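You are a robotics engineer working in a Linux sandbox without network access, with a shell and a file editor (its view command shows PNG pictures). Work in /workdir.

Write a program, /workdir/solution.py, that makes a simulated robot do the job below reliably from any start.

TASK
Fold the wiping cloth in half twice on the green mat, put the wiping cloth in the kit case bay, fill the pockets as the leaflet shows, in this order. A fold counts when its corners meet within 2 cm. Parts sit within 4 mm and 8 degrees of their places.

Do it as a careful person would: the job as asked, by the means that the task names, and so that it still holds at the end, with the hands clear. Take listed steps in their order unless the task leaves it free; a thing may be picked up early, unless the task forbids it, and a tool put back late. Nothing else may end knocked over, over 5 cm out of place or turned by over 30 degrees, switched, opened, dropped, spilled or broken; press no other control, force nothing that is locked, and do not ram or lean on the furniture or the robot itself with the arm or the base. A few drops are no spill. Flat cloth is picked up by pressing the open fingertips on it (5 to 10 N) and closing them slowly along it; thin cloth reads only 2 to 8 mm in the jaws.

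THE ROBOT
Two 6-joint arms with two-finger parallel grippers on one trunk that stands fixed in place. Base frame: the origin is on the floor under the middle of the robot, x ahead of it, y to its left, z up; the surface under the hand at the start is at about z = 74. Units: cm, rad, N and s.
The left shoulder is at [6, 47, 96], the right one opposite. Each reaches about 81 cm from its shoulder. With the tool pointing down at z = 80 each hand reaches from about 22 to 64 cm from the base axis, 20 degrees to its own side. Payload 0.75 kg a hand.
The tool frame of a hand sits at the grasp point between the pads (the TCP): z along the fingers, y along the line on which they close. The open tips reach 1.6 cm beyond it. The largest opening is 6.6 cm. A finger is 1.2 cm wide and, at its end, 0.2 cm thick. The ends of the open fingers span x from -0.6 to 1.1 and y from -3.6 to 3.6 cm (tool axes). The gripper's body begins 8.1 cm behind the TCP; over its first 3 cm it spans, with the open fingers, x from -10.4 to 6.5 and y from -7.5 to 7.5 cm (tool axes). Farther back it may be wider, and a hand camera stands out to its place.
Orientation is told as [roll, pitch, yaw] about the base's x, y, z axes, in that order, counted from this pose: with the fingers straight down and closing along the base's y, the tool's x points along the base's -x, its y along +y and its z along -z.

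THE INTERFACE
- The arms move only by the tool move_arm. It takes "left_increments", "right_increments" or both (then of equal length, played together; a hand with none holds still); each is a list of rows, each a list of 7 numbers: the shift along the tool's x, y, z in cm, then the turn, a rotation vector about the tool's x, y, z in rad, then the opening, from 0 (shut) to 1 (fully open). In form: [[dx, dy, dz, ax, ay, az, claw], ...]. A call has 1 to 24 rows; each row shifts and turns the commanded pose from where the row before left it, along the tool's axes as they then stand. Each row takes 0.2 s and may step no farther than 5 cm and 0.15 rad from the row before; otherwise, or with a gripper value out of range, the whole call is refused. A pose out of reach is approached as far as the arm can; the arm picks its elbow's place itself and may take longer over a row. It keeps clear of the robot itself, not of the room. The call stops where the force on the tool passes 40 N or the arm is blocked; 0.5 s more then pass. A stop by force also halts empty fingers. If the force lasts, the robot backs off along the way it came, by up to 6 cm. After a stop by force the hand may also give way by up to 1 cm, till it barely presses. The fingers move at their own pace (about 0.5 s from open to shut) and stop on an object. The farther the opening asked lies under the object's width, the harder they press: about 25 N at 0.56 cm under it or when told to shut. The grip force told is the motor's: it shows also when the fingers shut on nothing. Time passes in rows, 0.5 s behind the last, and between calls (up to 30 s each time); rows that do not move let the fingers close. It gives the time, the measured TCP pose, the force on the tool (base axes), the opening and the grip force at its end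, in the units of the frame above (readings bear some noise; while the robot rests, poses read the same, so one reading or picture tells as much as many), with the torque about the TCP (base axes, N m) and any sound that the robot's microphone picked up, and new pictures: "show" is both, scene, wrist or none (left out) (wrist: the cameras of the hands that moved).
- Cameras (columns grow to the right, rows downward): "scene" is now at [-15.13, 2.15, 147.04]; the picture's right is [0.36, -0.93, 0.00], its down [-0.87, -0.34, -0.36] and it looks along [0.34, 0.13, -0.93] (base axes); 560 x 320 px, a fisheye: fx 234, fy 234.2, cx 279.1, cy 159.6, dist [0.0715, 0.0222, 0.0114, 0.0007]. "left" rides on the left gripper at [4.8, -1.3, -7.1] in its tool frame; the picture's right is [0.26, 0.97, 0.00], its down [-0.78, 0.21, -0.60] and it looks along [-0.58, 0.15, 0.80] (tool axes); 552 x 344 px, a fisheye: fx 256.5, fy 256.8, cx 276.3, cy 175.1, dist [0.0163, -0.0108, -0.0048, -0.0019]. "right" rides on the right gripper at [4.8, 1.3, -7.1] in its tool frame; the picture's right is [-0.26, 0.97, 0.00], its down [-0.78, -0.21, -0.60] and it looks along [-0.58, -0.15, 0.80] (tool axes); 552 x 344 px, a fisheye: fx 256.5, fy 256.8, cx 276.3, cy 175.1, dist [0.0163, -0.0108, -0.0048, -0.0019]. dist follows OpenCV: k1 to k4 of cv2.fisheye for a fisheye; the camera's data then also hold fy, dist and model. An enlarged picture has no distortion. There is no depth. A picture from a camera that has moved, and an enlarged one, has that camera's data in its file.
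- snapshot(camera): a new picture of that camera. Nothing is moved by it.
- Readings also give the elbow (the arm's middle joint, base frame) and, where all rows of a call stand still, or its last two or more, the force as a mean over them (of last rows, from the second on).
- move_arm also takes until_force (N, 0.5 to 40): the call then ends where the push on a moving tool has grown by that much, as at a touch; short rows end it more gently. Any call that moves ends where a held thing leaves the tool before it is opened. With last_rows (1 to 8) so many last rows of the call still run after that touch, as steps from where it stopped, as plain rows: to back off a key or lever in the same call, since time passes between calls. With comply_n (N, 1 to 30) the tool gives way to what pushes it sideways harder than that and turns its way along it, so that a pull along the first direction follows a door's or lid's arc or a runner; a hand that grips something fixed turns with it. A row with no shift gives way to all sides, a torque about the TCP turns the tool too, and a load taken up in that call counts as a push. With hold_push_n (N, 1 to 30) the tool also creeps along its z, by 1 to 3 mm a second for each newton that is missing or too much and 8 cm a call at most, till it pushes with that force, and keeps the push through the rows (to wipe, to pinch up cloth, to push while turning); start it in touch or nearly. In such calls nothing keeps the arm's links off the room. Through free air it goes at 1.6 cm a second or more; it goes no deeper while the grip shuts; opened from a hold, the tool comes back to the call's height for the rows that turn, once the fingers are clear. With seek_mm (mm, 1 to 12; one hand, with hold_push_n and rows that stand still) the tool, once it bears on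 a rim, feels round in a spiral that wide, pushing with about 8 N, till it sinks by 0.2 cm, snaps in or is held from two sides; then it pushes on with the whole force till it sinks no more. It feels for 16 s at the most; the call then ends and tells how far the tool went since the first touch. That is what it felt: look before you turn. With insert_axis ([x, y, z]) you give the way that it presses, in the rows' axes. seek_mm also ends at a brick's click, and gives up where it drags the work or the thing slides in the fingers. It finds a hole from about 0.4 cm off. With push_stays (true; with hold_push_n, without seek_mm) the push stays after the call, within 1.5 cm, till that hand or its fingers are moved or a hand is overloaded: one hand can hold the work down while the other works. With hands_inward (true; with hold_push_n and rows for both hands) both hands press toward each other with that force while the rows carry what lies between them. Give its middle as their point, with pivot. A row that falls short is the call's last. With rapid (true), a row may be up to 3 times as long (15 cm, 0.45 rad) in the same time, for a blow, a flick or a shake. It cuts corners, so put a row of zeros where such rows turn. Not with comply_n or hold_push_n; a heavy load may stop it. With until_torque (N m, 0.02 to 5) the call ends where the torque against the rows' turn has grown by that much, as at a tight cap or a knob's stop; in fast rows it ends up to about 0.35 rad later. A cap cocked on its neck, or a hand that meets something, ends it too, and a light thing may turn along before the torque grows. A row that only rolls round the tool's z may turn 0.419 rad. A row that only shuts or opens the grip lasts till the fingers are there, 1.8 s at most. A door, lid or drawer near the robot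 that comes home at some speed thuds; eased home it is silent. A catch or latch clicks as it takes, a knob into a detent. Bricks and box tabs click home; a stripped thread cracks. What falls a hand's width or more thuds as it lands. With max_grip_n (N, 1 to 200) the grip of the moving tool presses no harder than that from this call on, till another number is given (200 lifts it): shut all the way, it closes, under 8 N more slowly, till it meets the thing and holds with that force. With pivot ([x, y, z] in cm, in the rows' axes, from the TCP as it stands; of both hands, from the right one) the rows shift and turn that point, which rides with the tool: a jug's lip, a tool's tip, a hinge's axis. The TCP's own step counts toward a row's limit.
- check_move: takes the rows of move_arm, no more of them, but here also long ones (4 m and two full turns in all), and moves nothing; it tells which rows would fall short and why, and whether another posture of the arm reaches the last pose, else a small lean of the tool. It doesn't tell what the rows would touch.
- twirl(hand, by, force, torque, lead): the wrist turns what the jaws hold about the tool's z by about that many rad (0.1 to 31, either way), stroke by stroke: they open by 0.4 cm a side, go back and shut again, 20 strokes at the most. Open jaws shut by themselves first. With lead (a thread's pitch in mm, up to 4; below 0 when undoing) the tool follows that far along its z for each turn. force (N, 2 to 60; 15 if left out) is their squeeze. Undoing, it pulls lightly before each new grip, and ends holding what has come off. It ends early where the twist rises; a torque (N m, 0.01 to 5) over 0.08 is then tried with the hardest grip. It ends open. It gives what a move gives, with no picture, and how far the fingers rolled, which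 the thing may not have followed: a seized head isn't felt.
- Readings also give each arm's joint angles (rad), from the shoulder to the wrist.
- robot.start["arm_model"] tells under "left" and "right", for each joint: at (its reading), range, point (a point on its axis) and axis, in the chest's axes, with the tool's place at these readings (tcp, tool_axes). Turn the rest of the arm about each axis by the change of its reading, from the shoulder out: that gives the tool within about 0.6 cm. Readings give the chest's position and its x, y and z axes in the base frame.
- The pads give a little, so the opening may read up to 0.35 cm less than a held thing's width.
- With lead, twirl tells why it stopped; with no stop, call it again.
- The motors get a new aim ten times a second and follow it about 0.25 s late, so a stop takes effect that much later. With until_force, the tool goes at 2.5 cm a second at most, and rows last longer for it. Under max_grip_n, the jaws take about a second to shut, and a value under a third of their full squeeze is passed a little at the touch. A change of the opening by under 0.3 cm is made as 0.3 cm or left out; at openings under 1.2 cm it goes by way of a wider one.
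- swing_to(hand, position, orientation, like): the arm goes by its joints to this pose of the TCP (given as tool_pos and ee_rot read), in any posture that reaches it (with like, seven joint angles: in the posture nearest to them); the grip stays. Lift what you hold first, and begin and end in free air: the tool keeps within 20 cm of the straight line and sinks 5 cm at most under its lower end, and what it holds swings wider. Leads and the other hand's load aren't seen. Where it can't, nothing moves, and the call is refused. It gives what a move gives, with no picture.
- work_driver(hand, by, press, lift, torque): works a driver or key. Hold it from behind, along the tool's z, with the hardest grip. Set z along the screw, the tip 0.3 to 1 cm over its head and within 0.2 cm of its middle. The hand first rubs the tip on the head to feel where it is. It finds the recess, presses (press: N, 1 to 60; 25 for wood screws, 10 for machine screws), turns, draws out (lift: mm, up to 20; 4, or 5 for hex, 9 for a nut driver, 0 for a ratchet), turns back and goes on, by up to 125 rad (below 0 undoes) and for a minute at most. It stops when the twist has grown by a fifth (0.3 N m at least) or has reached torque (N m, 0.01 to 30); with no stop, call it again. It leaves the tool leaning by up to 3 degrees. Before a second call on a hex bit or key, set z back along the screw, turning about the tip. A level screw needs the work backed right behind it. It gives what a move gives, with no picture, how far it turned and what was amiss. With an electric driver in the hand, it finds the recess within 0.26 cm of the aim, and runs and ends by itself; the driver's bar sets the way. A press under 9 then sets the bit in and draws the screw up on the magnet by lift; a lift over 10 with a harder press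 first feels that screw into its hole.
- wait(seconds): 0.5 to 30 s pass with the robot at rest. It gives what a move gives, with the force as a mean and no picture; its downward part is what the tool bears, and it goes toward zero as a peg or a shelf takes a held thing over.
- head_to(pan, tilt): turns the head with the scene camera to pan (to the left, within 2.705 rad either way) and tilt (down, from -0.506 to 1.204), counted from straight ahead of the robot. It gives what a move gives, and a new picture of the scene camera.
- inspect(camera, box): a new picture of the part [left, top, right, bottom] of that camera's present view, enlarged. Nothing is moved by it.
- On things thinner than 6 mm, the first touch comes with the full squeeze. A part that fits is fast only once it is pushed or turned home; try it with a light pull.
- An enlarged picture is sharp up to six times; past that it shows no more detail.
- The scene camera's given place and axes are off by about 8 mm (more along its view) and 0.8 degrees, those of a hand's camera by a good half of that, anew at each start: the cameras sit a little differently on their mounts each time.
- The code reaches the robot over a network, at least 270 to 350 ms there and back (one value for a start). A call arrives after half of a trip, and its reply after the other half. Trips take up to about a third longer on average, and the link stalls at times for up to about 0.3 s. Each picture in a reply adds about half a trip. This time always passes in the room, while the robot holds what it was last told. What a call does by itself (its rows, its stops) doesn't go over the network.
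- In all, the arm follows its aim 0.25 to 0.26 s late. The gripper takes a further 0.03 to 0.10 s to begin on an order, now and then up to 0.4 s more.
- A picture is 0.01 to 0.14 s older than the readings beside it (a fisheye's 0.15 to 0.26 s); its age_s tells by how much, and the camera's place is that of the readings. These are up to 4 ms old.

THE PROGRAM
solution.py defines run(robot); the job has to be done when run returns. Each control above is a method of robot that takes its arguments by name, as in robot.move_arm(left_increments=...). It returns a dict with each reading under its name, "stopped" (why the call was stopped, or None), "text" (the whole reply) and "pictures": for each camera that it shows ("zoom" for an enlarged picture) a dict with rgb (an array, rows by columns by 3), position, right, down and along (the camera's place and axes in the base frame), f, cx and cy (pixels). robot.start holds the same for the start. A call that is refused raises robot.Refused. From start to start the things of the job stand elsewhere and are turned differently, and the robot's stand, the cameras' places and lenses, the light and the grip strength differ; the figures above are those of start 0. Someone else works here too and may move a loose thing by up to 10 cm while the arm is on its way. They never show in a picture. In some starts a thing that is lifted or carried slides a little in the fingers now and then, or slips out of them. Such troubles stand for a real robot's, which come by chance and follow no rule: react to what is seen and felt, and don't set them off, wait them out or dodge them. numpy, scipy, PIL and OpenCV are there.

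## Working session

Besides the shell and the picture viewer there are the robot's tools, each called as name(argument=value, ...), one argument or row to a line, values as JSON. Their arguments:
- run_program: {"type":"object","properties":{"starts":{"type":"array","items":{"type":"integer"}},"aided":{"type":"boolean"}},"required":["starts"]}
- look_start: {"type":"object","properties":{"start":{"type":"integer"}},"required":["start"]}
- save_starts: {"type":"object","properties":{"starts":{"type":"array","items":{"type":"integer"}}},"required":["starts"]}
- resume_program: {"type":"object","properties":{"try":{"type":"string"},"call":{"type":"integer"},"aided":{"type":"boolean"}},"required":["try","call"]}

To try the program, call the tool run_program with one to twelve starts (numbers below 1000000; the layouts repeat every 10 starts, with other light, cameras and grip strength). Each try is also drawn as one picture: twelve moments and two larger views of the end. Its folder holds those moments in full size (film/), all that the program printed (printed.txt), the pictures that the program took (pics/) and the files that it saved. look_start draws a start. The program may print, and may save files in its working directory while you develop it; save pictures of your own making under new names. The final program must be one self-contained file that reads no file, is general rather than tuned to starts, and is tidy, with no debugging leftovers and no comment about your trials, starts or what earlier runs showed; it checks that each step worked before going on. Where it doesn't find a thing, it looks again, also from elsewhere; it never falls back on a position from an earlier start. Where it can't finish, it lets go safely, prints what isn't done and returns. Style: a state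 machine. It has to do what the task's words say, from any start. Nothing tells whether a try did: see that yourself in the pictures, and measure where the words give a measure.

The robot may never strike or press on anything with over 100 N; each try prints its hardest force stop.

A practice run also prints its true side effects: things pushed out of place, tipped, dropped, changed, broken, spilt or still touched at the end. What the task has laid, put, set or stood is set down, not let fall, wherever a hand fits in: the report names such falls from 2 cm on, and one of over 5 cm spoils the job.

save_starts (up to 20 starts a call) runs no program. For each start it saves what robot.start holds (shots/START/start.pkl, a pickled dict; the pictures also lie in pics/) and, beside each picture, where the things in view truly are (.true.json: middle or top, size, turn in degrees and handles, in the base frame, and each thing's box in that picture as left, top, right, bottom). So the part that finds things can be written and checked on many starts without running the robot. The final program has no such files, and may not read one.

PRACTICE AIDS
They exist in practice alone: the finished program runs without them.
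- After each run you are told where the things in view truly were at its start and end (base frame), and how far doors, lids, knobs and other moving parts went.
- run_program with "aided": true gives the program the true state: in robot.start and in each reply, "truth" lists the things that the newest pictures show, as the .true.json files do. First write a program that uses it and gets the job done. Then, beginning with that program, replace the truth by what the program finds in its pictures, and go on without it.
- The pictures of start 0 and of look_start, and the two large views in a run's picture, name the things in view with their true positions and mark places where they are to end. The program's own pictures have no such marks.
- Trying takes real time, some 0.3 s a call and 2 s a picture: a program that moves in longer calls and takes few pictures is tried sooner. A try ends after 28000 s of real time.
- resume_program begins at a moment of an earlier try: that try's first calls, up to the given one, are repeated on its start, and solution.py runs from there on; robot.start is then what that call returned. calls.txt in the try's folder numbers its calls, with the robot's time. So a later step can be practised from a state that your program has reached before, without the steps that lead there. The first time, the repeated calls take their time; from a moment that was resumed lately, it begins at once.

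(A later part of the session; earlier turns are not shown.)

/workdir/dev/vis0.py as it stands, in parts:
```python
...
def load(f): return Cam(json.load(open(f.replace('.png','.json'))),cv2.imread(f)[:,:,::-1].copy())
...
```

```bash
cd /workdir; for f in prim7 prim8 e13 e20; do echo "#### $f"; cat dev/$f.py; done; cat dev/s.sh dev/mont.py dev/dry.py dev/k.py
```

```text
#### prim7
def level(a,tips,yaw,n,t):
    "tool rotation with its closing line along yaw+90deg; leans about that line as far as the reach needs"
    side=np.sign(toward(yaw)@(tips[0]-a.shoulder))
    for lean in np.arange(0,.8,.02):
        R=rz(yaw)@ry(-lean*side)@TOOL_DOWN
        if all(easy(a,tipped(p+UP*h,tilt(n,t)@R)) for p in tips for h in (0,4)): break
    return R
def scoop_plan(a,e,n,yaw,op,thick,least=0.,most=.5,margin=.9):
    "poses and gaps with which the inner finger stays put and the outer one stays on the mat"
    gaps=list(np.linspace(op,1.3,int((op-1.3)/.42)+1)); t=[np.clip(np.arcsin(min(thick/g,.9)),least,most) for g in gaps]
    inner=at(e,TABLE)+n*(op*np.cos(t[0])-margin); R=level(a,[at(e,TABLE),inner],yaw,n,t[0])
    gaps+=[0]; t+=[t[-1]]
    return [tipped(inner-n*g/2*np.cos(k)+UP*((max(g,.5)/2+.2)*np.sin(k)+.5*abs(R[2,0])),tilt(n,k)@R) for g,k in zip(gaps,t)],gaps
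def gather_plan(g,op):
    gaps=list(np.linspace(op,1.3,int((op-1.3)/.45)+1))+[0]; return [g]*len(gaps),gaps
def close_along(rig,plans,force):
    n=max(len(p[1]) for p in plans.values()); rows={}
    def go(h,**k): rig.move({a:[Pose(p[0][0].p+UP*h,p[0][0].R)] for a,p in plans.items()},**k)
    for a,p in plans.items(): a.opening=p[1][0]
    go(5,step=2); go(2.2,still=2); go(1.2,step=.5,still=1); go(.4,step=.4,still=1)
    Z=np.zeros(3); rig.play({a:[(Z,Z,p[1][0])]*10 for a,p in plans.items()},hold_push_n=force); state(rig,'press',plans); note('   off',[(a.pose.p-p[0][0].p).round(2) for a,p in plans.items()])
    for a,(G,gaps) in plans.items():
        Q=[a.reading_of(g) for g in G]
        rows[a]=[(Z,Z,gaps[0])]*(n-len(gaps))+[(h.p-g.p,turn_of(h.R@g.R.T),o) for g,h,o in zip(Q,Q[1:],gaps[1:])]+[(Z,Z,0)]*3
    if not rig.play(rows,hold_push_n=force): rig.grip(plans,[0]*4,hold_push_n=force)
    state(rig,'shut',plans); note('   off',[(a.pose.p-p[0][-1].p).round(2) for a,p in plans.items()])
def slide(rig,P,c,to,dyaw,z,force=4,stretch=.04):
    c,to=at(c,z),at(to,z); k=int(max(abs(dyaw)*12,norm(to-c))/1.2)+2
    way={a:[c+(to-c)*t+rz(dyaw*t)@(at(P[a],z)-c)*(1+stretch*min(1,4*t)) for t in np.linspace(0,1,k+1)] for a in P}; G={}
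    for a in P:
        lean=[l for l in np.arange(0,1,.05) if all(easy(a,tipped(p,a.upright(p,0,l).R)) for p in way[a])][0]
        G[a]=[tipped(p,a.upright(p,-1.2*a.side,lean).R) for p in way[a]]
    up=lambda h:{a:[Pose(G[a][0].p+UP*h,G[a][0].R)] for a in P}
    rig.move(up(8),opening=0); rig.move(up(2),step=2,still=1); rig.move(up(.6),step=.5,still=1)
    rig.grip(P,[0]*6,hold_push_n=force)
    Q={a:[a.reading_of(g) for g in G[a]] for a in P}
    rig.play({a:[(h.p-g.p,turn_of(h.R@g.R.T),0) for g,h in zip(Q[a],Q[a][1:])]+[(np.zeros(3),np.zeros(3),0)] for a in P},hold_push_n=force)
    state(rig,'slid',P); rise(rig,P,9,step=2)
def lay2(rig,T,Rs,deep,d,dyaw,end,tag,lead=.1,over=3,thick=.35):
    m=np.mean(list(T.values()),0); H=16.2
    def pose(p,h,t=1,lean=0,lie=0): return {a:tip_pose(a,at(p+rz(dyaw*t)@(T[a]-m),TABLE+thick+h)-deep[a]*(UP*np.cos(lie)+d*np.sin(lie)),tilt(d,-lean)@rz(dyaw*t)@Rs[a]) for a in T}
    def path(*ps): return {a:[p[a] for p in ps] for a in T}
    rig.move(path(pose(m,8,0)),step=1.5,still=1); state(rig,'LIFT',T); cloth(rig,'lift'+tag,m,36)
    if min(a.gap for a in T)<.1: return None
    s=end-d*(H+over)
    rig.move(path(pose(m,H+3,0)),step=2)
    rig.move(path(*[pose(m+(s-m)*t,H+3,t) for t in np.linspace(0,1,5)]),step=2,still=3)
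    C=cloth(rig,'hang'+tag,at(s,82)+[6,0,0],50); note('HANG'+tag,spread(C))
    rig.move(path(pose(s,H+.8),pose(end-d*(H-2),H-2.5,1,lead*.2,.3),pose(end-d*(H/2),H/2,1,lead*.7,.8),pose(end-d*2,3.3,1,lead,1.2),pose(end,1.2,1,lead,1.57)),step=1.2,still=1); state(rig,'laid',T)
    return True
def release(rig,ways,rel=(1.8,2.8)):
    "ways: arm -> direction in which it leaves the cloth"
    rig.play({a:[(w*g/2,np.zeros(3),o) for g,o in zip(np.diff((0,)+rel),rel)]+[(w*0,np.zeros(3),rel[-1])] for a,w in ways.items()})
    rig.move({a:[Pose(a.pose.p+w*2+UP*1.5,a.pose.R),Pose(a.pose.p+w*3+UP*9,a.pose.R)] for a,w in ways.items()},step=1.2)
def low_drag(rig,d,deep,lead=.3):
    R=rig.right; bay=TRUTH['kit case bay']; B=np.array(bay['top']); k=(B-TRUTH['kit case']['centre'])*[1,1,0]; ax=unit(np.cross(UP,k))
    to=min([ax,-ax,unit(k),-unit(k)],key=lambda x:abs(wrap(heading(x)+1.571))); half=12.2 if abs(to@ax)>.5 else 9.7
    m=tip_of(R); yaw=heading(d)+1.571; dy=wrap(heading(to)-heading(d)); rim=B-to*half; end=B+to*(half-2.6-deep*.5)
    def pose(p,h,dy,lean=lead): return tip_pose(R,at(p,TABLE+h),rz(dy)@tilt(d,-lean)@rz(yaw)@TOOL_DOWN)
    A=rim-to*5; first=np.clip(wrap(heading(A-m)-heading(d)),-1,1) if norm((A-m)[:2])>4 else dy
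    rig.move({R:[pose(m+d*.5,3,0,.4)]},step=1,still=1); state(rig,'LIFT',[R]); cloth(rig,'lift3',m-d*5,30)
    rig.move({R:[pose((m+A)/2,4,first,.4),pose(A,5.5,(first+dy)/2,.4),pose(rim-to*1,6.2,dy,.4)]},step=1.2,still=1)
    rig.move({R:[pose(rim+to*7,6,dy,.4)]},step=1.2,still=1); cloth(rig,'half3',rim,36)
    rig.move({R:[pose(end-to*3,4.5,dy),pose(end,3.5,dy)]},step=1.2,still=1); cloth(rig,'in3',B,36)
    rig.move({R:[pose(end+to*.3,1.6,dy)]},step=1,still=1)
    rig.play({R:[(to*0,np.zeros(3),o) for o in (1.8,2.8,2.8)]})
    rig.move({R:[Pose(R.pose.p+to*.7+UP*3,R.pose.R),Pose(R.pose.p+to*2+UP*10,R.pose.R)]},step=1.2)
    rig.move({R:[R.upright([25,-55,102],0)]}); C=cloth(rig,'bay',B,36); note('MISS3',((C-C.mean(0))@rz(dy))[:,:2].round(1).tolist(),spread(C),TRUTH['wiping cloth']['lies_open'],TRUTH['wiping cloth']['top_z'])
#### prim8
Z3=np.zeros(3)
def close_along(rig,plans,force):
    n=max(len(p[1]) for p in plans.values()); rows={}
    def go(h,**k): rig.move({a:[Pose(p[0][0].p+UP*h,p[0][0].R)] for a,p in plans.items()},**k)
    for a,p in plans.items(): a.opening=p[1][0]
    go(5,step=2); go(2.2,still=2); go(1.2,step=.5,still=1); go(.4,step=.4,still=1)
    rig.play({a:[(Z3,Z3,p[1][0])]*10 for a,p in plans.items()},hold_push_n=force); state(rig,'press',plans); note('   off',[(a.pose.p-p[0][0].p).round(2) for a,p in plans.items()])
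    for a,(G,gaps) in plans.items():
        Q=[a.reading_of(g) for g in G]
        rows[a]=[(h.p-g.p,turn_of(h.R@g.R.T),o) for g,h,o in zip(Q,Q[1:],gaps[1:])]+[(Z3,Z3,0)]*2
    for _ in range(4):
        if rig.play(rows,hold_push_n=force): break
        rows={a:[r for r in rows[a] if r[2]<max(a.gap-.3,.01)] for a in rows}
    state(rig,'shut',plans); note('   off',[(a.pose.p-p[0][-1].p).round(2) for a,p in plans.items()])
def lay(rig,T,Rs,deep,d,dyaw,end,tag,lead=.1,over=4,thick=.35,taut=1.):
    m=np.mean(list(T.values()),0); H=16.15-deep; end=end-d*deep
    def pose(p,h,t=1,lean=0): return {a:tip_pose(a,at(p+rz(dyaw*t)@(T[a]-m)*taut,TABLE+h),tilt(d,-lean)@rz(dyaw*t)@Rs[a]) for a in T}
    def path(*ps): return {a:[p[a] for p in ps] for a in T}
    rig.move(path(pose(m,7.5,0)),step=1.5,still=1); state(rig,'LIFT',T); cloth(rig,'lift'+tag,m,36)
    if min(a.gap for a in T)<.1: return None
    s=end-d*(H+over)
    rig.move(path(pose(m,H+4,0)),step=2,still=1)
    rig.move(path(*[pose(m+(s-m)*t,H+3,t) for t in np.linspace(0,1,5)]),step=2,still=1)
    rig.move(path(pose(s,H+1.5)),step=1,still=2); rig.move(path(pose(s,H+.7)),step=1,still=2); state(rig,'hang',T)
    C=cloth(rig,'hang'+tag,at(s,82)+[6,0,0],50); note('HANG'+tag,spread(C))
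    rig.move(path(pose(s+d*1,H),pose(s+d*5,H-2,1,lead*.2),pose(s+d*9.5,H-5.5,1,lead*.6),pose(end-d*2,2.7,1,lead),pose(end,.9+thick,1,lead)),step=1.2,still=1); state(rig,'laid',T)
    return True
def first_fold(rig,mat,Y,X=38):
    L,R=rig.arms
    rig.move({a:[a.upright([34,33*a.side,98],-1.2*a.side)] for a in rig.arms})
    C=cloth(rig,'start'); c=C.mean(0); x,y=axes(C)
    if c[0]>45: slide(rig,{a:c+y*a.side*12 for a in rig.arms},c,[mat[0]-4.5,Y],-heading(x),74.15,4,.02); park(rig); C=cloth(rig,'placed',c,44); c=C.mean(0); x,y=axes(C)
    d=np.array([1.,0,0]); T={a:at(c+y*a.side*14.1,74.15) for a in rig.arms}
    G={a:tipped(T[a],leaned(a,T[a],heading(x)-1.571*a.side,0)) for a in T}
    rig.move({a:[Pose(at(g.p,84),g.R)] for a,g in G.items()},opening=4.3); close_along(rig,{a:gather_plan(G[a],4.3) for a in G},6)
    if not lay(rig,T,{a:G[a].R for a in G},1.75,d,-heading(x),np.array([X+8.5,Y,0]),"1",.25,thick=.15,taut=.995): return
    release(rig,{a:d for a in G},(1.5,2.4)); away(rig)
    c=np.array([X,Y,74]); C=cloth(rig,'fold1',c,44); note('MISS1',(C[3]-C[0])[:2],(C[2]-C[1])[:2])
    y=unit((C[0]+C[3]-C[1]-C[2])*[1,1,0]); c=C.mean(0)+np.cross(y,UP)*8
    slide(rig,{L:c+y*11,R:c-y*(7 if Y>5 else 9.5)},c,[max(mat[0]-5.5,40),Y],np.pi-heading(y)+.08,74.3,4); park(rig)
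    C=cloth(rig,'turned',c,44); note('MISS1',(C[3]-C[0])[:2],(C[2]-C[1])[:2]); return C
def low_drag(rig,d,deep,lead=.3):
    R=rig.right; bay=TRUTH['kit case bay']; B=np.array(bay['top']); k=(B-TRUTH['kit case']['centre'])*[1,1,0]; ax=unit(np.cross(UP,k))
    to=min([ax,-ax,unit(k),-unit(k)],key=lambda x:abs(wrap(heading(x)+1.571))); half=12.2 if abs(to@ax)>.5 else 9.7
    m=tip_of(R); yaw=heading(d)+1.571; dy=wrap(heading(to)-heading(d)); rim=B-to*half; end=B+to*(half-3.2-deep*.5)
    def pose(p,h,dy,lean=lead): return tip_pose(R,at(p,TABLE+h),rz(dy)@tilt(d,-lean)@rz(yaw)@TOOL_DOWN)
    A=rim-to*5; first=np.clip(wrap(heading(A-m)-heading(d)),-1,1) if norm((A-m)[:2])>4 else dy
    rig.move({R:[pose(m+d*.5,5,0,.4)]},step=1,still=1); state(rig,'LIFT',[R]); cloth(rig,'lift3',m-d*5,30)
    rig.move({R:[pose((m+A)/2,3.5,first,.4),pose(A,5,(first+dy)/2,.4)]},step=1.2,still=1)
    rig.move({R:[pose(rim-to*2.5,5.8,dy,.4)]},step=1.2,still=1); rig.settle({R:pose(rim-to*2.5,5.8,dy,.4)},.4); state(rig,'rim',[R])
    rig.move({R:[pose(rim+to*6,5.5,dy,.4)]},step=1.2,still=1); cloth(rig,'half3',rim,36); state(rig,'over',[R])
    rig.move({R:[pose(end-to*3,4.2,dy),pose(end,3.3,dy)]},step=1.2,still=1); cloth(rig,'in3',B,36); state(rig,'in',[R])
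    rig.move({R:[pose(end+to*.3,1.6,dy)]},step=1,still=1)
    rig.play({R:[(to*0,np.zeros(3),o) for o in (1.8,2.8,2.8)]})
    rig.move({R:[Pose(R.pose.p+to*.7+UP*4,R.pose.R),Pose(R.pose.p+to*2+UP*12,R.pose.R)]},step=1.2)
    rig.move({R:[R.upright([25,-55,102],0)]}); C=cloth(rig,'bay',B,36); note('MISS3',((C-C.mean(0))@rz(dy))[:,:2].round(1).tolist(),spread(C),TRUTH['wiping cloth']['lies_open'],TRUTH['wiping cloth']['top_z'])
def release(rig,ways,rel=(1.8,2.8)):
    rig.play({a:[(w*g/2,Z3,o) for g,o in zip(np.diff((0,)+rel),rel)]+[(w*0,Z3,rel[-1])] for a,w in ways.items()})
    rig.move({a:[tip_pose(a,tip_of(a)+w*1.5+UP*2,a.pose.R),tip_pose(a,tip_of(a)+w*2+UP*10,a.pose.R)] for a,w in ways.items()},step=1.2)
def slide(rig,P,c,to,dyaw,z,force=4,stretch=.04):
    c,to=at(c,z),at(to,z); k=int(max(abs(dyaw)*12,norm(to-c))/1.2)+2; ts=np.linspace(0,1,k+1)
    way={a:[c+(to-c)*t+rz(dyaw*t)@(at(P[a],z)-c)*(1+stretch*min(1,4*t)) for t in ts] for a in P}; G={}
    for a in P:
        need=np.array([[l for l in np.arange(0,1.1,.03) if easy(a,tipped(p,a.upright(p,0,l).R))][0] for p in way[a]])
        lean=need[0]+(need[-1]-need[0])*ts; lean+=(need-lean).max()+.03*(need.max()>0)
        G[a]=[tipped(p,a.upright(p,-1.2*a.side,l).R) for p,l in zip(way[a],lean)]
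    up=lambda h:{a:[Pose(G[a][0].p+UP*h,G[a][0].R)] for a in P}
    rig.move(up(8),opening=0); rig.move(up(2),step=2,still=1); rig.move(up(.6),step=.5,still=1)
    rig.grip(P,[0]*6,hold_push_n=force)
    Q={a:[a.reading_of(g) for g in G[a]] for a in P}
    rig.play({a:[(h.p-g.p,turn_of(h.R@g.R.T),0) for g,h in zip(Q[a],Q[a][1:])]+[(Z3,Z3,0)] for a in P},hold_push_n=force)
    state(rig,'slid',P); rise(rig,P,9,step=2)
def away(rig): rig.move({a:[tip_pose(a,at(a.pose.p+[0,8*a.side,0],92),a.pose.R),a.upright([34,33*a.side,98],-.8*a.side)] for a in rig.arms})
#### e13
def main(robot):
    rig=Rig(robot); mat=survey(rig); L,R=rig.arms; v=NO//10%10
    lead,rel=[(.35,[1.5,1.5]),(.7,[1.5,1.5]),(.35,[1.5,2.8,4,4]),(.7,[1.5,2.8,4,4])][v%4]; note('VAR',lead,rel[-1])
    rig.move({a:[a.upright([34,33*a.side,98],-1.2*a.side)] for a in rig.arms})
    C=cloth(rig,'start'); c=C.mean(0); d=unit(C[0]-C[1]+C[3]-C[2]); y=max(mat[1]-4.5,0)
    slide(rig,{a:c+d*a.side*12 for a in rig.arms},c,[41,y],1.571-heading(d),74.15); park(rig)
    c=np.array([44,y,74]); C=cloth(rig,'placed',c,44); n=np.cross(UP,unit(C[3]-C[2]))
    def near(tag): C=cloth(rig,tag,c,44); return {L:C[0],R:C[1]}
    if not fold(rig,{L:C[3],R:C[2]},near,n,.15,'1',lead,rel): return
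    C=cloth(rig,'fold1',c,44); note('MISS1',(C[3]-C[0])[:2],(C[2]-C[1])[:2])
    d=unit(C[0]-C[1]); c=(C[0]+C[1])/2+np.cross(d,UP)*8
    slide(rig,{a:c+d*a.side*11 for a in rig.arms},c,[40.5,mat[1]*.6],-heading(d),74.3); park(rig)
    c=np.array([43,0,74]); C=cloth(rig,'turned',c,44); note('MISS1',(C[3]-C[0])[:2],(C[2]-C[1])[:2])
    if abs(C[:,1].mean()-8)>2.5:
        d=unit(C[0]-C[1]); m=(C[0]+C[1])/2+np.cross(d,UP)*8
        slide(rig,{a:m+d*a.side*11 for a in rig.arms},m,[40.5,.5],-heading(d),74.3); park(rig); C=cloth(rig,'turned',c,44)
    e=(C[0]+C[3])/2; f=(C[1]+C[2])/2; n=unit((f-e)*[1,1,0]); d=np.cross(UP,n)
    e=e+n*min((C[0]-e)@n,(C[3]-e)@n)+d*max((C[0]-e)@d,(C[3]-e)@d)
    lo,hi=scan(rig,e+n*3,d,-4,22,w=44); l2,h2=scan(rig,e+d*(hi-2),n,-4,4,w=44); note('edges',lo,hi,l2)
    def near(tag):
        C=cloth(rig,tag,c,44); f=(C[1]+C[2])/2
        if tag[0]=='p': l,h=scan(rig,f-n*1.5,d,-4,22,w=44); l3,h3=scan(rig,f+d*(h-2),n,-4,4,w=44); near.o=d*h+n*h3
        return {L:f,R:f+near.o}
    if not fold(rig,{L:e,R:e+d*hi+n*l2},near,n,.3,'2',lead,rel,op=5.2,hrel=1.5): return
    C=cloth(rig,'fold2',np.array([38,0,74]),28); note('MISS2',(C-C[1:3].mean(0))[:,:2].round(1).tolist())
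#### e20
def main(robot):
    rig=Rig(robot); mat=survey(rig); L,R=rig.arms; v=NO//10%10; Y=[7,2,2,3,3,2,3,4.5,2,2][NO%10]
    inset=[1.5,2.5,3.3][v%3]; op=[4.6,6][v//3%2]; note('VAR',inset,op)
    C=first_fold(rig,mat,Y)
    if C is None: return
    x=-unit((C[0]+C[3]-C[1]-C[2])*[1,1,0]); y=np.cross(UP,x); c=C.mean(0); lo,hi=scan(rig,c,y,-4,22,z=74.3,w=44); note('edges',lo,hi)
    T={R:at(c+y*(lo+inset),74.35),L:at(c+y*(hi-1.8),74.35)}; d=np.array([-1.,0,0])
    P={a:gather_plan(tipped(T[a],leaned(a,T[a],heading(x)+1.571*a.side,.22)),op) for a in T}
    rig.move({a:[a.upright([38,a.side*25,97],0),Pose(at(p[0][0].p+y*a.side*8,90),p[0][0].R)] for a,p in P.items()},opening=op)
    close_along(rig,P,11)
    if not lay(rig,T,{a:P[a][0][-1].R for a in P},op/2-.6,d,-heading(x),np.array([max(mat[0]-18,30),Y,0]),'2'): return
    release(rig,{R:d,L:d}); rig.move({a:[Pose(at(a.pose.p+[3,10*a.side,0],94),a.pose.R),a.upright([36,30*a.side,98],0),a.upright([34,33*a.side,98],-.8*a.side)] for a in rig.arms})
    C=cloth(rig,'fold2',np.array([38,Y,74]),30); note('MISS2',(C-C.mean(0))[:,:2].round(1).tolist(),spread(C))
    c=C.mean(0)-[7.5,0,0]; y=np.array([0,1.,0]); lo,hi=scan(rig,c,y,-5,22,z=74.3); e=c+y*lo
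    P={R:scoop_plan(R,e,y,0,6.6,1.3,0,.55,.9)}; g=P[R][0][0]
    rig.move({R:[Pose(at(g.p,88),g.R)]},opening=6.6)
    close_along(rig,P,10); low_drag(rig,-y,2)
#!/bin/bash
for d in /workdir/runs/$1_*; do echo -n "== ${d##*start} "; grep -E "$2" $d/log.txt | sed -E 's/^[0-9]+ LIFT (.) .*gap ([0-9.]+).*/\1\2/; s/array//g; s/np.float64//g; s/move_arm None ."?.?//; s/ hand out of reach, approached as far as the arm can: row [0-9]+//; s/ +/ /g; s/\(\[ ?/[/g; s/ ?\]\)/]/g' | cut -c1-${3:-90} | tr '\n' '|'; echo; done
import sys, cv2, numpy as np, os
def mont(files,out,cols=3,size=560):
    ims=[]
    for f in files:
        im=cv2.imread(f); s=size/max(im.shape[:2]); im=cv2.resize(im,None,fx=s,fy=s,interpolation=cv2.INTER_AREA if s<1 else cv2.INTER_CUBIC)
        cv2.putText(im,'/'.join(f.split('/')[-3:]).replace('/pics',''),(4,16),0,0.5,(0,0,255),1,cv2.LINE_AA)
        ims.append(im)
    h=max(i.shape[0] for i in ims); w=max(i.shape[1] for i in ims)
    rows=(len(ims)+cols-1)//cols
    can=np.zeros((rows*h,cols*w,3),np.uint8)
    for k,i in enumerate(ims): can[k//cols*h:k//cols*h+i.shape[0],k%cols*w:k%cols*w+i.shape[1]]=i
    cv2.imwrite(out,can)
if __name__=='__main__':
    mont(sys.argv[4:],sys.argv[1],int(sys.argv[2]),int(sys.argv[3]))
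"kinematic dry run of solution.py with a fake robot and a fake cloth"
import pickle,sys,os,numpy as np
os.makedirs('/tmp/dry',exist_ok=True); os.chdir('/tmp/dry')
G={}; exec(open('/workdir/solution.py').read(),G); globals().update(G)
def dry(no,hook):
    st=pickle.load(open('/workdir/shots/%d/start.pkl'%(no%10),'rb'))
    class F: start=st; log=[]
    rig=Rig(F()); bad=[]
    def play(rows,**o):
        for a,rs in rows.items():
            p,R=a.read
            for s,w,g in rs:
                p,R=p+s,turn(w)@R; m=margin(a,Pose(p,R))
                if m<.02: bad.append((a.name,len(F.log),p.round(0).tolist(),a.inverse(Pose(p,R)).round(1).tolist()))
            a.read=Pose(p,R); a.aim=R; a.opening=g; a.gap=max(g,.2)
        F.log.append(1); return True
    rig.play=play; return rig,bad
exec(open('/workdir/dev/dry.py').read())
import json,glob
for no in range(10):
    T={t['name']:t for t in (lambda j:j if isinstance(j,list) else j['things'])(json.load(open(glob.glob('/workdir/shots/%d/pics/*scene*.true.json'%no)[0])))}
    if 'kit case bay' not in T: continue
    rig,bad=dry(no,None); G['TRUTH'].update(T); G['Rig']=lambda r:rig; G['note']=lambda *a:None
    mat=np.array(T['green mat']['top']); G['survey']=lambda r:mat; y=[7,2,2,3,3,2,3,4.5,2,2][no]
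    def cl(rig,tag,*a):
        sq=lambda x:np.array([[x-16,y+16,74.1],[x-16,y-16,74.1],[x+16,y-16,74.1],[x+16,y+16,74.1]])
        if tag=='start': return np.array(T['wiping cloth']['own_corners'])
        if tag=='placed': return sq(mat[0]-4.5)
        if tag=='fold1': return sq(34)[[3,2,2,3]]
        if tag in ("fold2","bay"): return np.array([[46,y-8,74.1]]*4)
        X=max(mat[0]-5.5,40); return np.array([[X+16,y-8,74.1],[X-16,y-8,74.1],[X-16,y-8,74.1],[X+16,y-8,74.1]])
    G['cloth']=cl
    G['scan']=lambda rig,c,n,lo,hi,**k:(0,16)
    for G["NO"] in (no,10+no,20+no,70+no):
        G['main'](None); seen=set()
        for b in bad:
            if b[:2] not in seen: print(no,G['NO'],b); seen.add(b[:2])
        bad.clear()
```

```bash
cd /workdir; cat dev/load.py; python3 - <<'E'
import pickle
L=pickle.load(open('runs/022_start972/log.pkl','rb'))
for l in L[::-1]:
    if l['r'].get('truth'):
        for t in l['r']['truth']: print(t)
        break
E
ls runs | wc -l; ls runs/022_start972; cat runs/022_start972/log.txt
```

```text
import pickle,json,glob,os,sys,cv2,numpy as np
G={}; exec(''.join(open(f).read() for f in sorted(glob.glob('/workdir/src/[1-8]*.py'))),G); globals().update(G)
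np.set_printoptions(precision=2,suppress=True,linewidth=220)
class Run:
    def __init__(s,name):
        s.d='/workdir/runs/'+name+'/'; s.start=pickle.load(open(s.d+'start.pkl','rb')); s.log=pickle.load(open(s.d+'log.pkl','rb'))
        s.rig=Rig(s); s.mat,s.rig.scene_error,E=pickle.load(open(s.d+'cal.pkl','rb'))
        for a,(e,r) in zip(s.rig.arms,E): a.error,a.rise=e,r
        files=sorted(f for f in glob.glob(s.d+'pics/*.png') if not os.path.basename(f).startswith('000')); s.pics=[]
        for e in s.log:
            for c,p in e['pics'].items():
                if files: s.pics.append((e,c,p,files.pop(0)))
    def view(s,k):
        e,c,p,f=s.pics[k]; cam=e['kw'].get('camera',c); arm={a.name:a for a in s.rig.arms}.get(cam)
        return s.rig.corrected(View(dict(p,rgb=cv2.imread(f)[:,:,::-1])),arm)
    def truth(s,k): return {t['name']:t for t in s.pics[k][0]['r'].get('truth') or []}
    def zooms(s): return [k for k,p in enumerate(s.pics) if p[1]=='zoom']
{'name': 'wiping cloth', 'centre': [44.5, -37.1, 75.0], 'corners': [[39.4, -45.2, 75.2], [54.0, -43.5, 74.5], [49.4, -27.1, 75.6], [36.4, -30.9, 76.5]], 'top_z': 77.2, 'own_corners': [[54.0, -43.5, 74.5], [53.1, -42.6, 74.6], [52.3, -42.1, 74.5], [53.0, -44.3, 74.5]], 'lies_open': 0.27}
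{'name': 'green mat', 'top': [48.5, 0.0, 74.0], 'size': [44.0, 44.0], 'yaw': -90.0}
{'name': 'kit case bay', 'top': [45.8, -33.3, 74.4], 'size': [24.4, 19.4], 'yaw': -86.0}
{'name': 'kit case', 'centre': [51.7, -32.9, 76.0], 'size': [25.6, 32.4, 4.0], 'yaw': -86.0, 'tilt': 0, 'foot_top_z': [74.0, 78.0]}
{'name': 'air duster can', 'centre': [33.8, 42.9, 78.8], 'size': [4.0, 4.0, 9.6], 'yaw': 108.0, 'tilt': 0, 'foot_top_z': [74.0, 83.6]}
{'name': 'swab tube', 'centre': [44.9, 26.8, 78.2], 'size': [2.5, 2.5, 8.4], 'yaw': 20.0, 'tilt': 0, 'foot_top_z': [74.0, 82.4]}
{'name': 'solvent bottle', 'centre': [50.8, 31.5, 78.2], 'size': [3.4, 3.4, 8.4], 'yaw': 27.0, 'tilt': 0, 'foot_top_z': [74.0, 82.4]}
{'name': 'grease stick', 'centre': [67.7, 42.3, 77.7], 'size': [2.8, 2.8, 7.4], 'yaw': 81.0, 'tilt': 0, 'foot_top_z': [74.0, 81.4]}
{'name': 'wipes box', 'centre': [47.7, 41.3, 76.9], 'size': [4.4, 2.8, 5.8], 'yaw': -134.0, 'tilt': 0, 'foot_top_z': [74.0, 79.8]}
{'name': 'ferrule cleaner', 'centre': [68.7, 27.5, 78.0], 'size': [2.0, 2.0, 8.0], 'yaw': 110.0, 'tilt': 0, 'foot_top_z': [74.0, 82.0]}
{'name': 'eye loupe', 'centre': [54.2, 44.1, 76.5], 'size': [2.9, 2.9, 5.1], 'yaw': -32.0, 'tilt': 0, 'foot_top_z': [74.0, 79.1]}
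{'name': 'dust cap pot', 'centre': [31.2, 31.9, 76.5], 'size': [3.6, 3.6, 5.0], 'yaw': -146.0, 'tilt': 0, 'foot_top_z': [74.0, 79.0]}
{'name': 'black coax jumper', 'centre': [34.1, -59.0, 74.3], 'corners': [[29.4, -60.5, 74.2], [40.5, -61.4, 74.7], [40.5, -56.6, 74.7], [29.6, -57.0, 74.2]], 'top_z': 74.7}
{'name': 'black coax plug', 'centre': [42.7, -56.6, 74.7], 'size': [1.4, 1.4, 4.4], 'yaw': 86.0, 'tilt': 90, 'foot_top_z': [74.0, 75.4]}
{'name': 'black coax plug', 'centre': [42.7, -61.4, 74.7], 'size': [1.4, 1.4, 4.4], 'yaw': 85.0, 'tilt': 90, 'foot_top_z': [74.0, 75.4]}
{'name': 'yellow coax plug', 'centre': [50.3, -56.6, 74.7], 'size': [1.4, 1.4, 4.4], 'yaw': -93.0, 'tilt': 90, 'foot_top_z': [74.0, 75.4]}
160
cal.pkl
calls.txt
film
film.png
log.pkl
log.txt
pics
printed.txt
solution.py
start.pkl
mat [48.28 -0.06  0.44] 0.45625 0.78 rise -0.003404310718272388 dq [ 0.73  0.09 -0.32 -1.33  2.07  2.56] [ 1.28 -0.14  0.45 -3.06 -1.64 -5.75]
VAR F 1
## 23 start [[28.0, 17.2, 74.1], [31.8, -14.9, 74.1], [63.9, -11.7, 74.1], [60.1, 20.4, 74.1]] 1.0 74.3 [32.3 32.3 32.3 32.3 45.2 46.1]
28 slid l [44.57 13.99 75.75] tilt [ 0.9 -0.8] F [ 7.3 -6.   8.3] Tx 0.01 gap 0.0 25.9
28 slid r [ 44.13 -10.05  75.84] tilt [0.8 0.7] F [6.9 7.3 7.8] Tx 0.01 gap 0.0 24.0
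## 31 placed [[28.1, 18.0, 74.1], [28.3, -14.3, 74.1], [59.7, -14.2, 74.1], [59.8, 18.0, 74.1]] 1.0 75.2 [31.4 31.7 32.2 32.3 45.1 45.1]
36 press l [44.06 15.69 75.79] tilt [ 0.8 -0.5] F [ 0.2 -1.1 10.2] Tx 0.16 gap 4.27 0.2
36 press r [ 44.19 -11.88  75.87] tilt [0.4 0.7] F [-1.   0.2  9.5] Tx -0.07 gap 4.3 0.8
   off [array([ 0.11, -0.28,  0.04]), array([0.19, 0.35, 0.12])]
37 shut l [43.97 15.69 75.79] tilt [ 0.5 -0.8] F [-2.4  1.2  8.5] Tx -0.09 gap 0.21 33.2
37 shut r [ 44.16 -11.89  75.87] tilt [0.4 0.6] F [-1.1  0.3  8.2] Tx 0.03 gap 0.21 33.3
38 LIFT l [42.84 16.02 80.38] tilt [-1.8  1.1] F [-0.7 -3.9 -2.8] Tx -0.14 gap 0.21 33.1
38 LIFT r [ 42.96 -12.37  80.32] tilt [-1.9 -1.3] F [ 0.   4.4 -3.2] Tx 0.14 gap 0.21 33.0
## 39 lift1 [[30.8, 18.5, 74.1], [29.9, -13.9, 74.1], [55.1, -14.2, 74.1], [55.1, 18.1, 74.1]] 0.81 80.1 [24.3 25.2 32.3 32.4 40.7 40.7]
## 42 hang1 [[53.5, 18.2, 80.0], [52.5, -14.0, 80.1], [52.7, -13.9, 79.9], [54.3, 18.2, 80.5]] 0.09 95.9 [ 0.3  0.9 32.1 32.1 32.2 32.3]
HANG1 pairs [ 0.9  0.3 32.2 32.1] diag [32.1 32.3]
44 laid l [35.66 16.07 76.69] tilt [23.1  0.3] F [ 1.4 -2.3 -0.1] Tx 0.04 gap 0.21 33.0
44 laid r [ 35.8  -11.84  76.6 ] tilt [22.8 -0.2] F [2.6 2.3 0.6] Tx -0.04 gap 0.21 32.8
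## 48 fold1 [[50.4, 18.5, 74.1], [50.4, -13.9, 74.1], [50.6, -13.9, 74.3], [50.7, 18.4, 74.1]] 0.51 75.5 [ 0.3  0.3 32.3 32.3 32.4 32.4]
MISS1 [ 0.3 -0.1] [0.2 0. ]
53 slid l [54.37  0.4  76.04] tilt [ 16.4 -15.9] F [-8.8  9.2  4.4] Tx -0.08 gap 0.0 25.5
53 slid r [31.54  3.3  76.05] tilt [ 0.4 -0. ] F [-4.  -8.8  5.9] Tx 0.03 gap 0.0 25.0
## 56 turned [[58.8, -6.6, 74.1], [26.8, -6.2, 74.1], [26.4, -6.1, 74.2], [58.6, -6.9, 74.2]] 0.5 75.7 [ 0.4  0.4 31.8 32.  32.2 32.4]
MISS1 [-0.2 -0.3] [-0.4  0.1]
edges -1.3500000000000094 14.399999999999935
63 press r [42.75 -5.7  75.96] tilt [ 0.3 13.1] F [-5.3 -4.9 13.5] Tx 0.36 gap 5.18 0.0
63 press l [43.12  6.02 75.81] tilt [  0.1 -13. ] F [-5.8  6.  13.2] Tx -0.37 gap 5.18 0.8
   off [array([0.09, 0.45, 0.05]), array([ 0.23, -0.48, -0.1 ])]
64 shut r [42.87 -5.29 75.91] tilt [ 0.7 13.5] F [-4.  -3.2 14.1] Tx 0.02 gap 0.38 33.3
64 shut l [43.25  5.55 75.78] tilt [  0.4 -13.5] F [-0.3  1.9 15.7] Tx -0.01 gap 0.35 4.2
   off [array([ 0.22,  0.86, -0.  ]), array([ 0.36, -0.95, -0.13])]
65 LIFT r [41.61 -6.17 78.03] tilt [-2.  10.2] F [ 1.4  4.1 -2.9] Tx -0.10 gap 0.35 33.2
65 LIFT l [41.7   6.43 78.02] tilt [ -2.9 -10.1] F [ 0.6 -3.3 -4.3] Tx 0.04 gap 0.17 32.6
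## 66 lift2 [[55.7, -6.9, 74.1], [27.7, -7.3, 74.1], [27.4, -7.3, 74.2], [55.0, -6.7, 74.3]] 0.45 78.0 [ 0.3  0.8 27.3 27.6 28.  28.3]
## 69 hang2 [[52.5, -5.1, 79.3], [52.2, -4.4, 79.6], [50.0, -3.5, 79.3], [52.5, -3.9, 80.1]] 0.11 95.3 [0.8 0.8 1.4 2.4 2.7 3. ]
HANG2 pairs [1.4 2.4 0.8 2.7] diag [3.  0.8]
71 laid r [32.88 -3.65 76.22] tilt [ 5.1 11.9] F [2.7 4.1 0.9] Tx 0.08 gap 0.35 32.8
71 laid l [32.66  7.55 76.31] tilt [  5.1 -11.3] F [ 4.1 -4.4 -1.7] Tx -0.10 gap 0.17 32.7
## 75 fold2 [[46.6, -5.5, 74.3], [45.8, -4.9, 74.2], [44.9, -4.7, 74.1], [45.2, -5.1, 74.6]] 0.26 76.9 [0.7 0.7 0.9 1.  1.5 1.9]
MISS2 [[1.0, -0.4], [0.2, 0.2], [-0.7, 0.4], [-0.4, -0.0]] pairs [1.5 0.9 1.  0.7] diag [1.9 0.7]
82 press r [38.28 -4.18 76.4 ] tilt [-0.1 12.1] F [-5.7 -7.3 10.8] Tx 0.35 gap 6.05 2.2
   off [array([ 0.16, -0.27,  0.14])]
83 shut r [38.69 -1.29 76.08] tilt [ 0.7 30.4] F [-2.8 -5.5 10.4] Tx -0.12 gap 0.45 9.9
   off [array([0.57, 0.19, 0.48])]
84 LIFT r [38.1  -1.98 76.74] tilt [-0.9 21.1] F [-3.5 -3.6  0.2] Tx -0.07 gap 0.42 9.1
## 85 lift3 [[45.4, -3.0, 74.5], [44.5, -2.4, 74.1], [43.6, -2.2, 74.1], [44.3, -2.9, 75.0]] 0.24 77.0 [0.9 1.  1.2 1.2 1.3 2. ]
## 88 half3 [[52.8, -28.8, 77.4], [52.1, -27.8, 77.3], [51.4, -27.1, 77.2], [51.7, -29.4, 79.2]] 0.23 81.8 [1.  1.2 2.2 2.2 2.5 3.1]
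## 90 in3 [[53.5, -43.4, 76.4], [52.9, -42.3, 76.1], [52.2, -41.7, 75.8], [52.6, -43.1, 78.6]] 0.24 80.5 [1.  1.3 2.2 2.4 2.6 3.2]
## 95 bay [[54.0, -43.5, 74.5], [53.1, -42.6, 74.6], [52.3, -42.1, 74.5], [53.0, -44.3, 74.5]] 0.27 77.2 [0.9 1.3 1.3 1.7 2.2 2.3]
MISS3 [[0.9, -0.4], [0.0, 0.5], [-0.7, 1.1], [-0.2, -1.2]] pairs [1.3 0.9 1.3 2.3] diag [2.2 1.7] 0.27 77.2
wall 526.8182148933411
```

```bash
cd /workdir; dev/s.sh 017 'VAR|MISS|##.*fold2' 200
```

```text
== 201 VAR 0.3 1.5 0 4|MISS1 [ 0. -1.6] [ 0. -0.3]|MISS1 [-1.5 -0.2] [-0.7 0.6]|## 81 fold2 [[24.4, 8.3, 76.1], [24.6, 8.4, 74.1], [23.9, 9.1, 74.5], [23.4, 7.3, 74.1]] 0.27 76.9 [1.1 1.6 1.9 1.9 2. 2.4]|MISS2 [[0.1, -0.4], [0.4, -0.3], [-0.4, 0.3], [-0.9, -1.5]] 2.4|MISS3 [[-0.5, 7.0], [2.3, 8.3], [-2.3, -8.3], [-7.5, 5.5]] 17.3|
== 212 VAR 0.7 1.5 0 4|MISS1 [ 0.3 -0.8] [-0.9 0.4]|MISS1 [-0.7 -0.3] [0.2 1.3]|## 81 fold2 [[26.5, 7.1, 75.9], [26.8, 7.8, 74.1], [27.4, 8.9, 74.3], [25.6, 6.9, 76.2]] 0.26 77.8 [1. 1.3 2. 2.6 2.6 3.3]|MISS2 [[-0.6, -1.2], [-0.3, -0.5], [0.3, 0.6], [-1.5, -1.4]] 3.3|MISS3 [[7.6, 11.1], [3.6, 4.2], [-3.6, -4.2], [-6.3, -8.0]] 23.6|
== 224 VAR 0.3 2.1 0 4|MISS1 [ 0.8 -0.6] [-0.4 0.6]|MISS1 [-0.5 -1. ] [0.1 0.8]|## 81 fold2 [[26.8, 3.1, 76.2], [27.2, 2.9, 74.1], [27.2, 3.9, 74.3], [25.5, 2.9, 74.3]] 0.27 77.1 [1. 1.7 2. 2.1 2.1 2.3]|MISS2 [[-0.4, -0.3], [0.0, -0.5], [0.0, 0.5], [-1.7, -0.5]] 2.3|MISS3 [[4.8, 7.8], [5.8, 6.6], [-5.8, -6.6], [-5.3, -0.0]] 17.9|
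== 235 VAR 0.7 2.1 0 4|MISS1 [ 0. -1.] [-1. 0.1]|MISS1 [-1. -0.1] [-0.4 1.7]|## 81 fold2 [[29.1, 4.3, 76.0], [28.6, 5.1, 74.1], [28.5, 6.8, 74.8], [27.5, 5.5, 75.2]] 0.27 77.3 [1.6 1.7 1.8 2.1 2.2 2.8]|MISS2 [[0.6, -1.6], [0.1, -0.8], [-0.1, 0.9], [-1.1, -0.4]] 2.8|MISS3 [[-1.2, 2.0], [2.4, -0.4], [-2.4, 0.4], [-3.9, 1.0]] 6.5|
== 260 VAR 0.3 2.1 0 8|MISS1 [ 1.7 -0.1] [0. 0.4]|MISS1 [-0.2 -1.3] [0.3 0.9]|MISS1 [-0.3 -1.4] [0.5 0.9]|## 89 fold2 [[26.7, 11.3, 75.4], [25.8, 10.1, 74.1], [26.3, 10.7, 74.7], [25.3, 10.0, 75.7]] 0.26 76.9 [1. 1. 1.6 1.7 1.9 2. ]|MISS2 [[0.6, 0.9], [-0.2, -0.3], [0.2, 0.3], [-0.8, -0.4]] 2.0|MISS3 [[-2.4, 2.5], [0.3, -0.6], [-0.3, 0.6], [-4.4, -0.6]] 4.7|
== 343 VAR 0.3 1.5 1 8|MISS1 [18.3 0.8] [-6.1 9.9]|MISS1 [ 11.9 -15.6] [11.1 3.4]|MISS1 [ 5.7 -12.1] [11.4 2. ]|
== 356 VAR 0.7 1.5 1 8|MISS1 [ 4.3 -0.8] [-0.5 -0.2]|MISS1 [-1. 0.4] [-0.6 1.5]|## 81 fold2 [[25.0, 7.3, 75.7], [26.0, 8.2, 74.1], [25.4, 9.8, 74.1], [24.1, 9.2, 74.2]] 0.28 77.7 [1.4 1.7 2.1 2.1 2.6 3. ]|MISS2 [[-0.7, -1.7], [0.3, -0.8], [-0.3, 0.8], [-1.6, 0.2]] 3.0|MISS3 [[-3.0, 1.3], [2.6, -2.4], [-2.6, 2.4], [-3.7, 2.0]] 7.7|
== 377 VAR 0.7 2.1 1 8|MISS1 [ 0.2 -1.3] [-0.7 0.1]|MISS1 [-1.2 -0.1] [-0.4 1. ]|MISS1 [-1.1 -0.1] [-0.1 1.1]|## 89 fold2 [[28.3, 9.0, 76.1], [29.2, 9.0, 74.1], [28.9, 9.9, 74.3], [27.0, 9.7, 74.1]] 0.27 76.9 [1. 1.9 2.1 2.2 2.3 2.5]|MISS2 [[-0.7, -0.4], [0.2, -0.4], [-0.1, 0.5], [-2.0, 0.2]] 2.5|MISS3 [[-1.6, -0.2], [0.2, -1.0], [-0.2, 1.0], [-1.3, -1.0]] 2.6|
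```

```bash
cd /workdir; python3 - <<'E'
import pickle,glob,numpy as np
np.set_printoptions(precision=2,suppress=True)
for n in range(10):
    import json
    j=json.load(open(glob.glob('shots/%d/pics/*scene*.true.json'%n)[0])); j=j if isinstance(j,list) else j['things']
    t=[t for t in j if t['name']=='wiping cloth'][0]
    C=np.array(t['own_corners']); print(n,np.array(t['centre'])-C.mean(0),(np.array(t['corners'])[:,:2]).tolist(),C[:,:2].tolist())
E
for d in runs/017_start{201,224,260,377}; do ls $d/pics | tail -7 | tr '\n' ' '; echo; grep '##' $d/log.txt | cut -c1-20 | tr '\n' ' '; echo; done
```

```text
0 [ 0.52 -0.32  0.  ] [[33.3, -6.9], [65.5, -4.9], [62.9, 27.3], [30.6, 25.4]] [[30.6, 25.4], [33.3, -6.9], [65.5, -4.9], [62.9, 27.3]]
1 [ 0.55 -0.3   0.  ] [[33.2, -16.9], [65.5, -14.9], [62.9, 17.3], [30.6, 15.3]] [[30.6, 15.3], [33.2, -16.9], [65.5, -14.9], [62.9, 17.3]]
2 [ 0.55 -0.27  0.  ] [[31.8, -14.9], [63.9, -11.6], [60.1, 20.4], [28.0, 17.2]] [[28.0, 17.2], [31.8, -14.9], [63.9, -11.6], [60.1, 20.4]]
3 [ 0.4  -0.38  0.  ] [[54.5, -10.9], [56.5, 21.3], [24.2, 23.9], [22.4, -8.4]] [[24.2, 23.9], [22.4, -8.4], [54.5, -10.9], [56.5, 21.3]]
4 [ 0.5  -0.25 -0.08] [[33.4, -12.2], [65.4, -8.0], [60.6, 23.9], [28.6, 19.7]] [[28.6, 19.7], [33.4, -12.2], [65.4, -8.0], [60.6, 23.9]]
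5 [ 0.45 -0.35  0.  ] [[34.7, -12.0], [67.0, -12.0], [66.4, 20.3], [34.1, 20.3]] [[34.1, 20.3], [34.7, -12.0], [67.0, -12.0], [66.4, 20.3]]
6 [ 0.55 -0.25  0.  ] [[28.5, -8.7], [60.6, -5.5], [56.8, 26.6], [24.7, 23.4]] [[24.7, 23.4], [28.5, -8.7], [60.6, -5.5], [56.8, 26.6]]
7 [ 0.52 -0.32  0.  ] [[28.3, -11.9], [60.5, -9.9], [57.9, 22.3], [25.6, 20.4]] [[25.6, 20.4], [28.3, -11.9], [60.5, -9.9], [57.9, 22.3]]
8 [ 0.55 -0.3   0.  ] [[33.2, -16.9], [65.5, -14.9], [62.9, 17.3], [30.6, 15.3]] [[30.6, 15.3], [33.2, -16.9], [65.5, -14.9], [62.9, 17.3]]
9 [ 0.35 -0.4   0.  ] [[58.3, -18.8], [62.2, 13.3], [30.2, 17.8], [26.3, -14.3]] [[30.2, 17.8], [26.3, -14.3], [58.3, -18.8], [62.2, 13.3]]
101_zoom.png 111_zoom.json 111_zoom.png 116_zoom.json 116_zoom.png 121_zoom.json 121_zoom.png 
## 23 start [[30.6,  ## 31 placed [[25.1, ## 40 pulled1 [[30.1 ## 42 up1 [[30.0, 17 ## 46 laid1 [[29.8,  ## 50 fold1 [[29.7,  ## 58 turned [[54.0, ## 69 pulled2 [[58.0 ## 73 up2 [[40.7, 7. ## 77 laid2 [[28.6,  ## 81 fold2 [[24.4,  ## 90 hang3 [[27.9,  ## 94 laid3 [[49.3,  ## 98 bay [[49.4, -2 
102_zoom.png 112_zoom.json 112_zoom.png 117_zoom.json 117_zoom.png 122_zoom.json 122_zoom.png 
## 23 start [[28.6,  ## 31 placed [[24.5, ## 40 pulled1 [[30.2 ## 42 up1 [[29.7, 18 ## 46 laid1 [[29.6,  ## 50 fold1 [[29.4,  ## 58 turned [[51.6, ## 69 pulled2 [[54.3 ## 73 up2 [[39.2, 4. ## 77 laid2 [[30.5,  ## 81 fold2 [[26.8,  ## 90 hang3 [[29.2,  ## 94 laid3 [[51.0,  ## 98 bay [[51.2, -2 
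113_zoom.png 123_zoom.json 123_zoom.png 128_zoom.json 128_zoom.png 133_zoom.json 133_zoom.png 
## 23 start [[30.6,  ## 31 placed [[25.2, ## 40 pulled1 [[29.7 ## 42 up1 [[29.4, 22 ## 46 laid1 [[29.1,  ## 50 fold1 [[29.0,  ## 58 turned [[53.9, ## 66 turned [[55.6, ## 77 pulled2 [[57.9 ## 81 up2 [[40.8, 8. ## 85 laid2 [[28.4,  ## 89 fold2 [[26.7,  ## 98 hang3 [[32.2,  ## 102 laid3 [[60.9, ## 106 bay [[61.1, - 
113_zoom.png 123_zoom.json 123_zoom.png 128_zoom.json 128_zoom.png 132_zoom.json 132_zoom.png 
## 23 start [[25.6,  ## 31 placed [[24.7, ## 40 pulled1 [[30.0 ## 42 up1 [[29.8, 20 ## 46 laid1 [[29.6,  ## 50 fold1 [[29.5,  ## 58 turned [[51.4, ## 66 turned [[52.6, ## 77 pulled2 [[58.8 ## 81 up2 [[41.4, 8. ## 85 laid2 [[32.6,  ## 89 fold2 [[28.3,  ## 98 hang3 [[30.7,  ## 102 laid3 [[24.9, ## 106 bay [[24.9, - 
```

```bash
cd /workdir; F=""; for d in runs/017_start{201,224,260,377,212,235}; do F="$F $(ls $d/pics/*_zoom.png | tail -5 | head -1)"; done; echo $F; python3 dev/mont.py view/a.png 3 520 $F
```

```text
runs/017_start201/pics/100_zoom.png runs/017_start224/pics/101_zoom.png runs/017_start260/pics/112_zoom.png runs/017_start377/pics/112_zoom.png runs/017_start212/pics/101_zoom.png runs/017_start235/pics/101_zoom.png
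```

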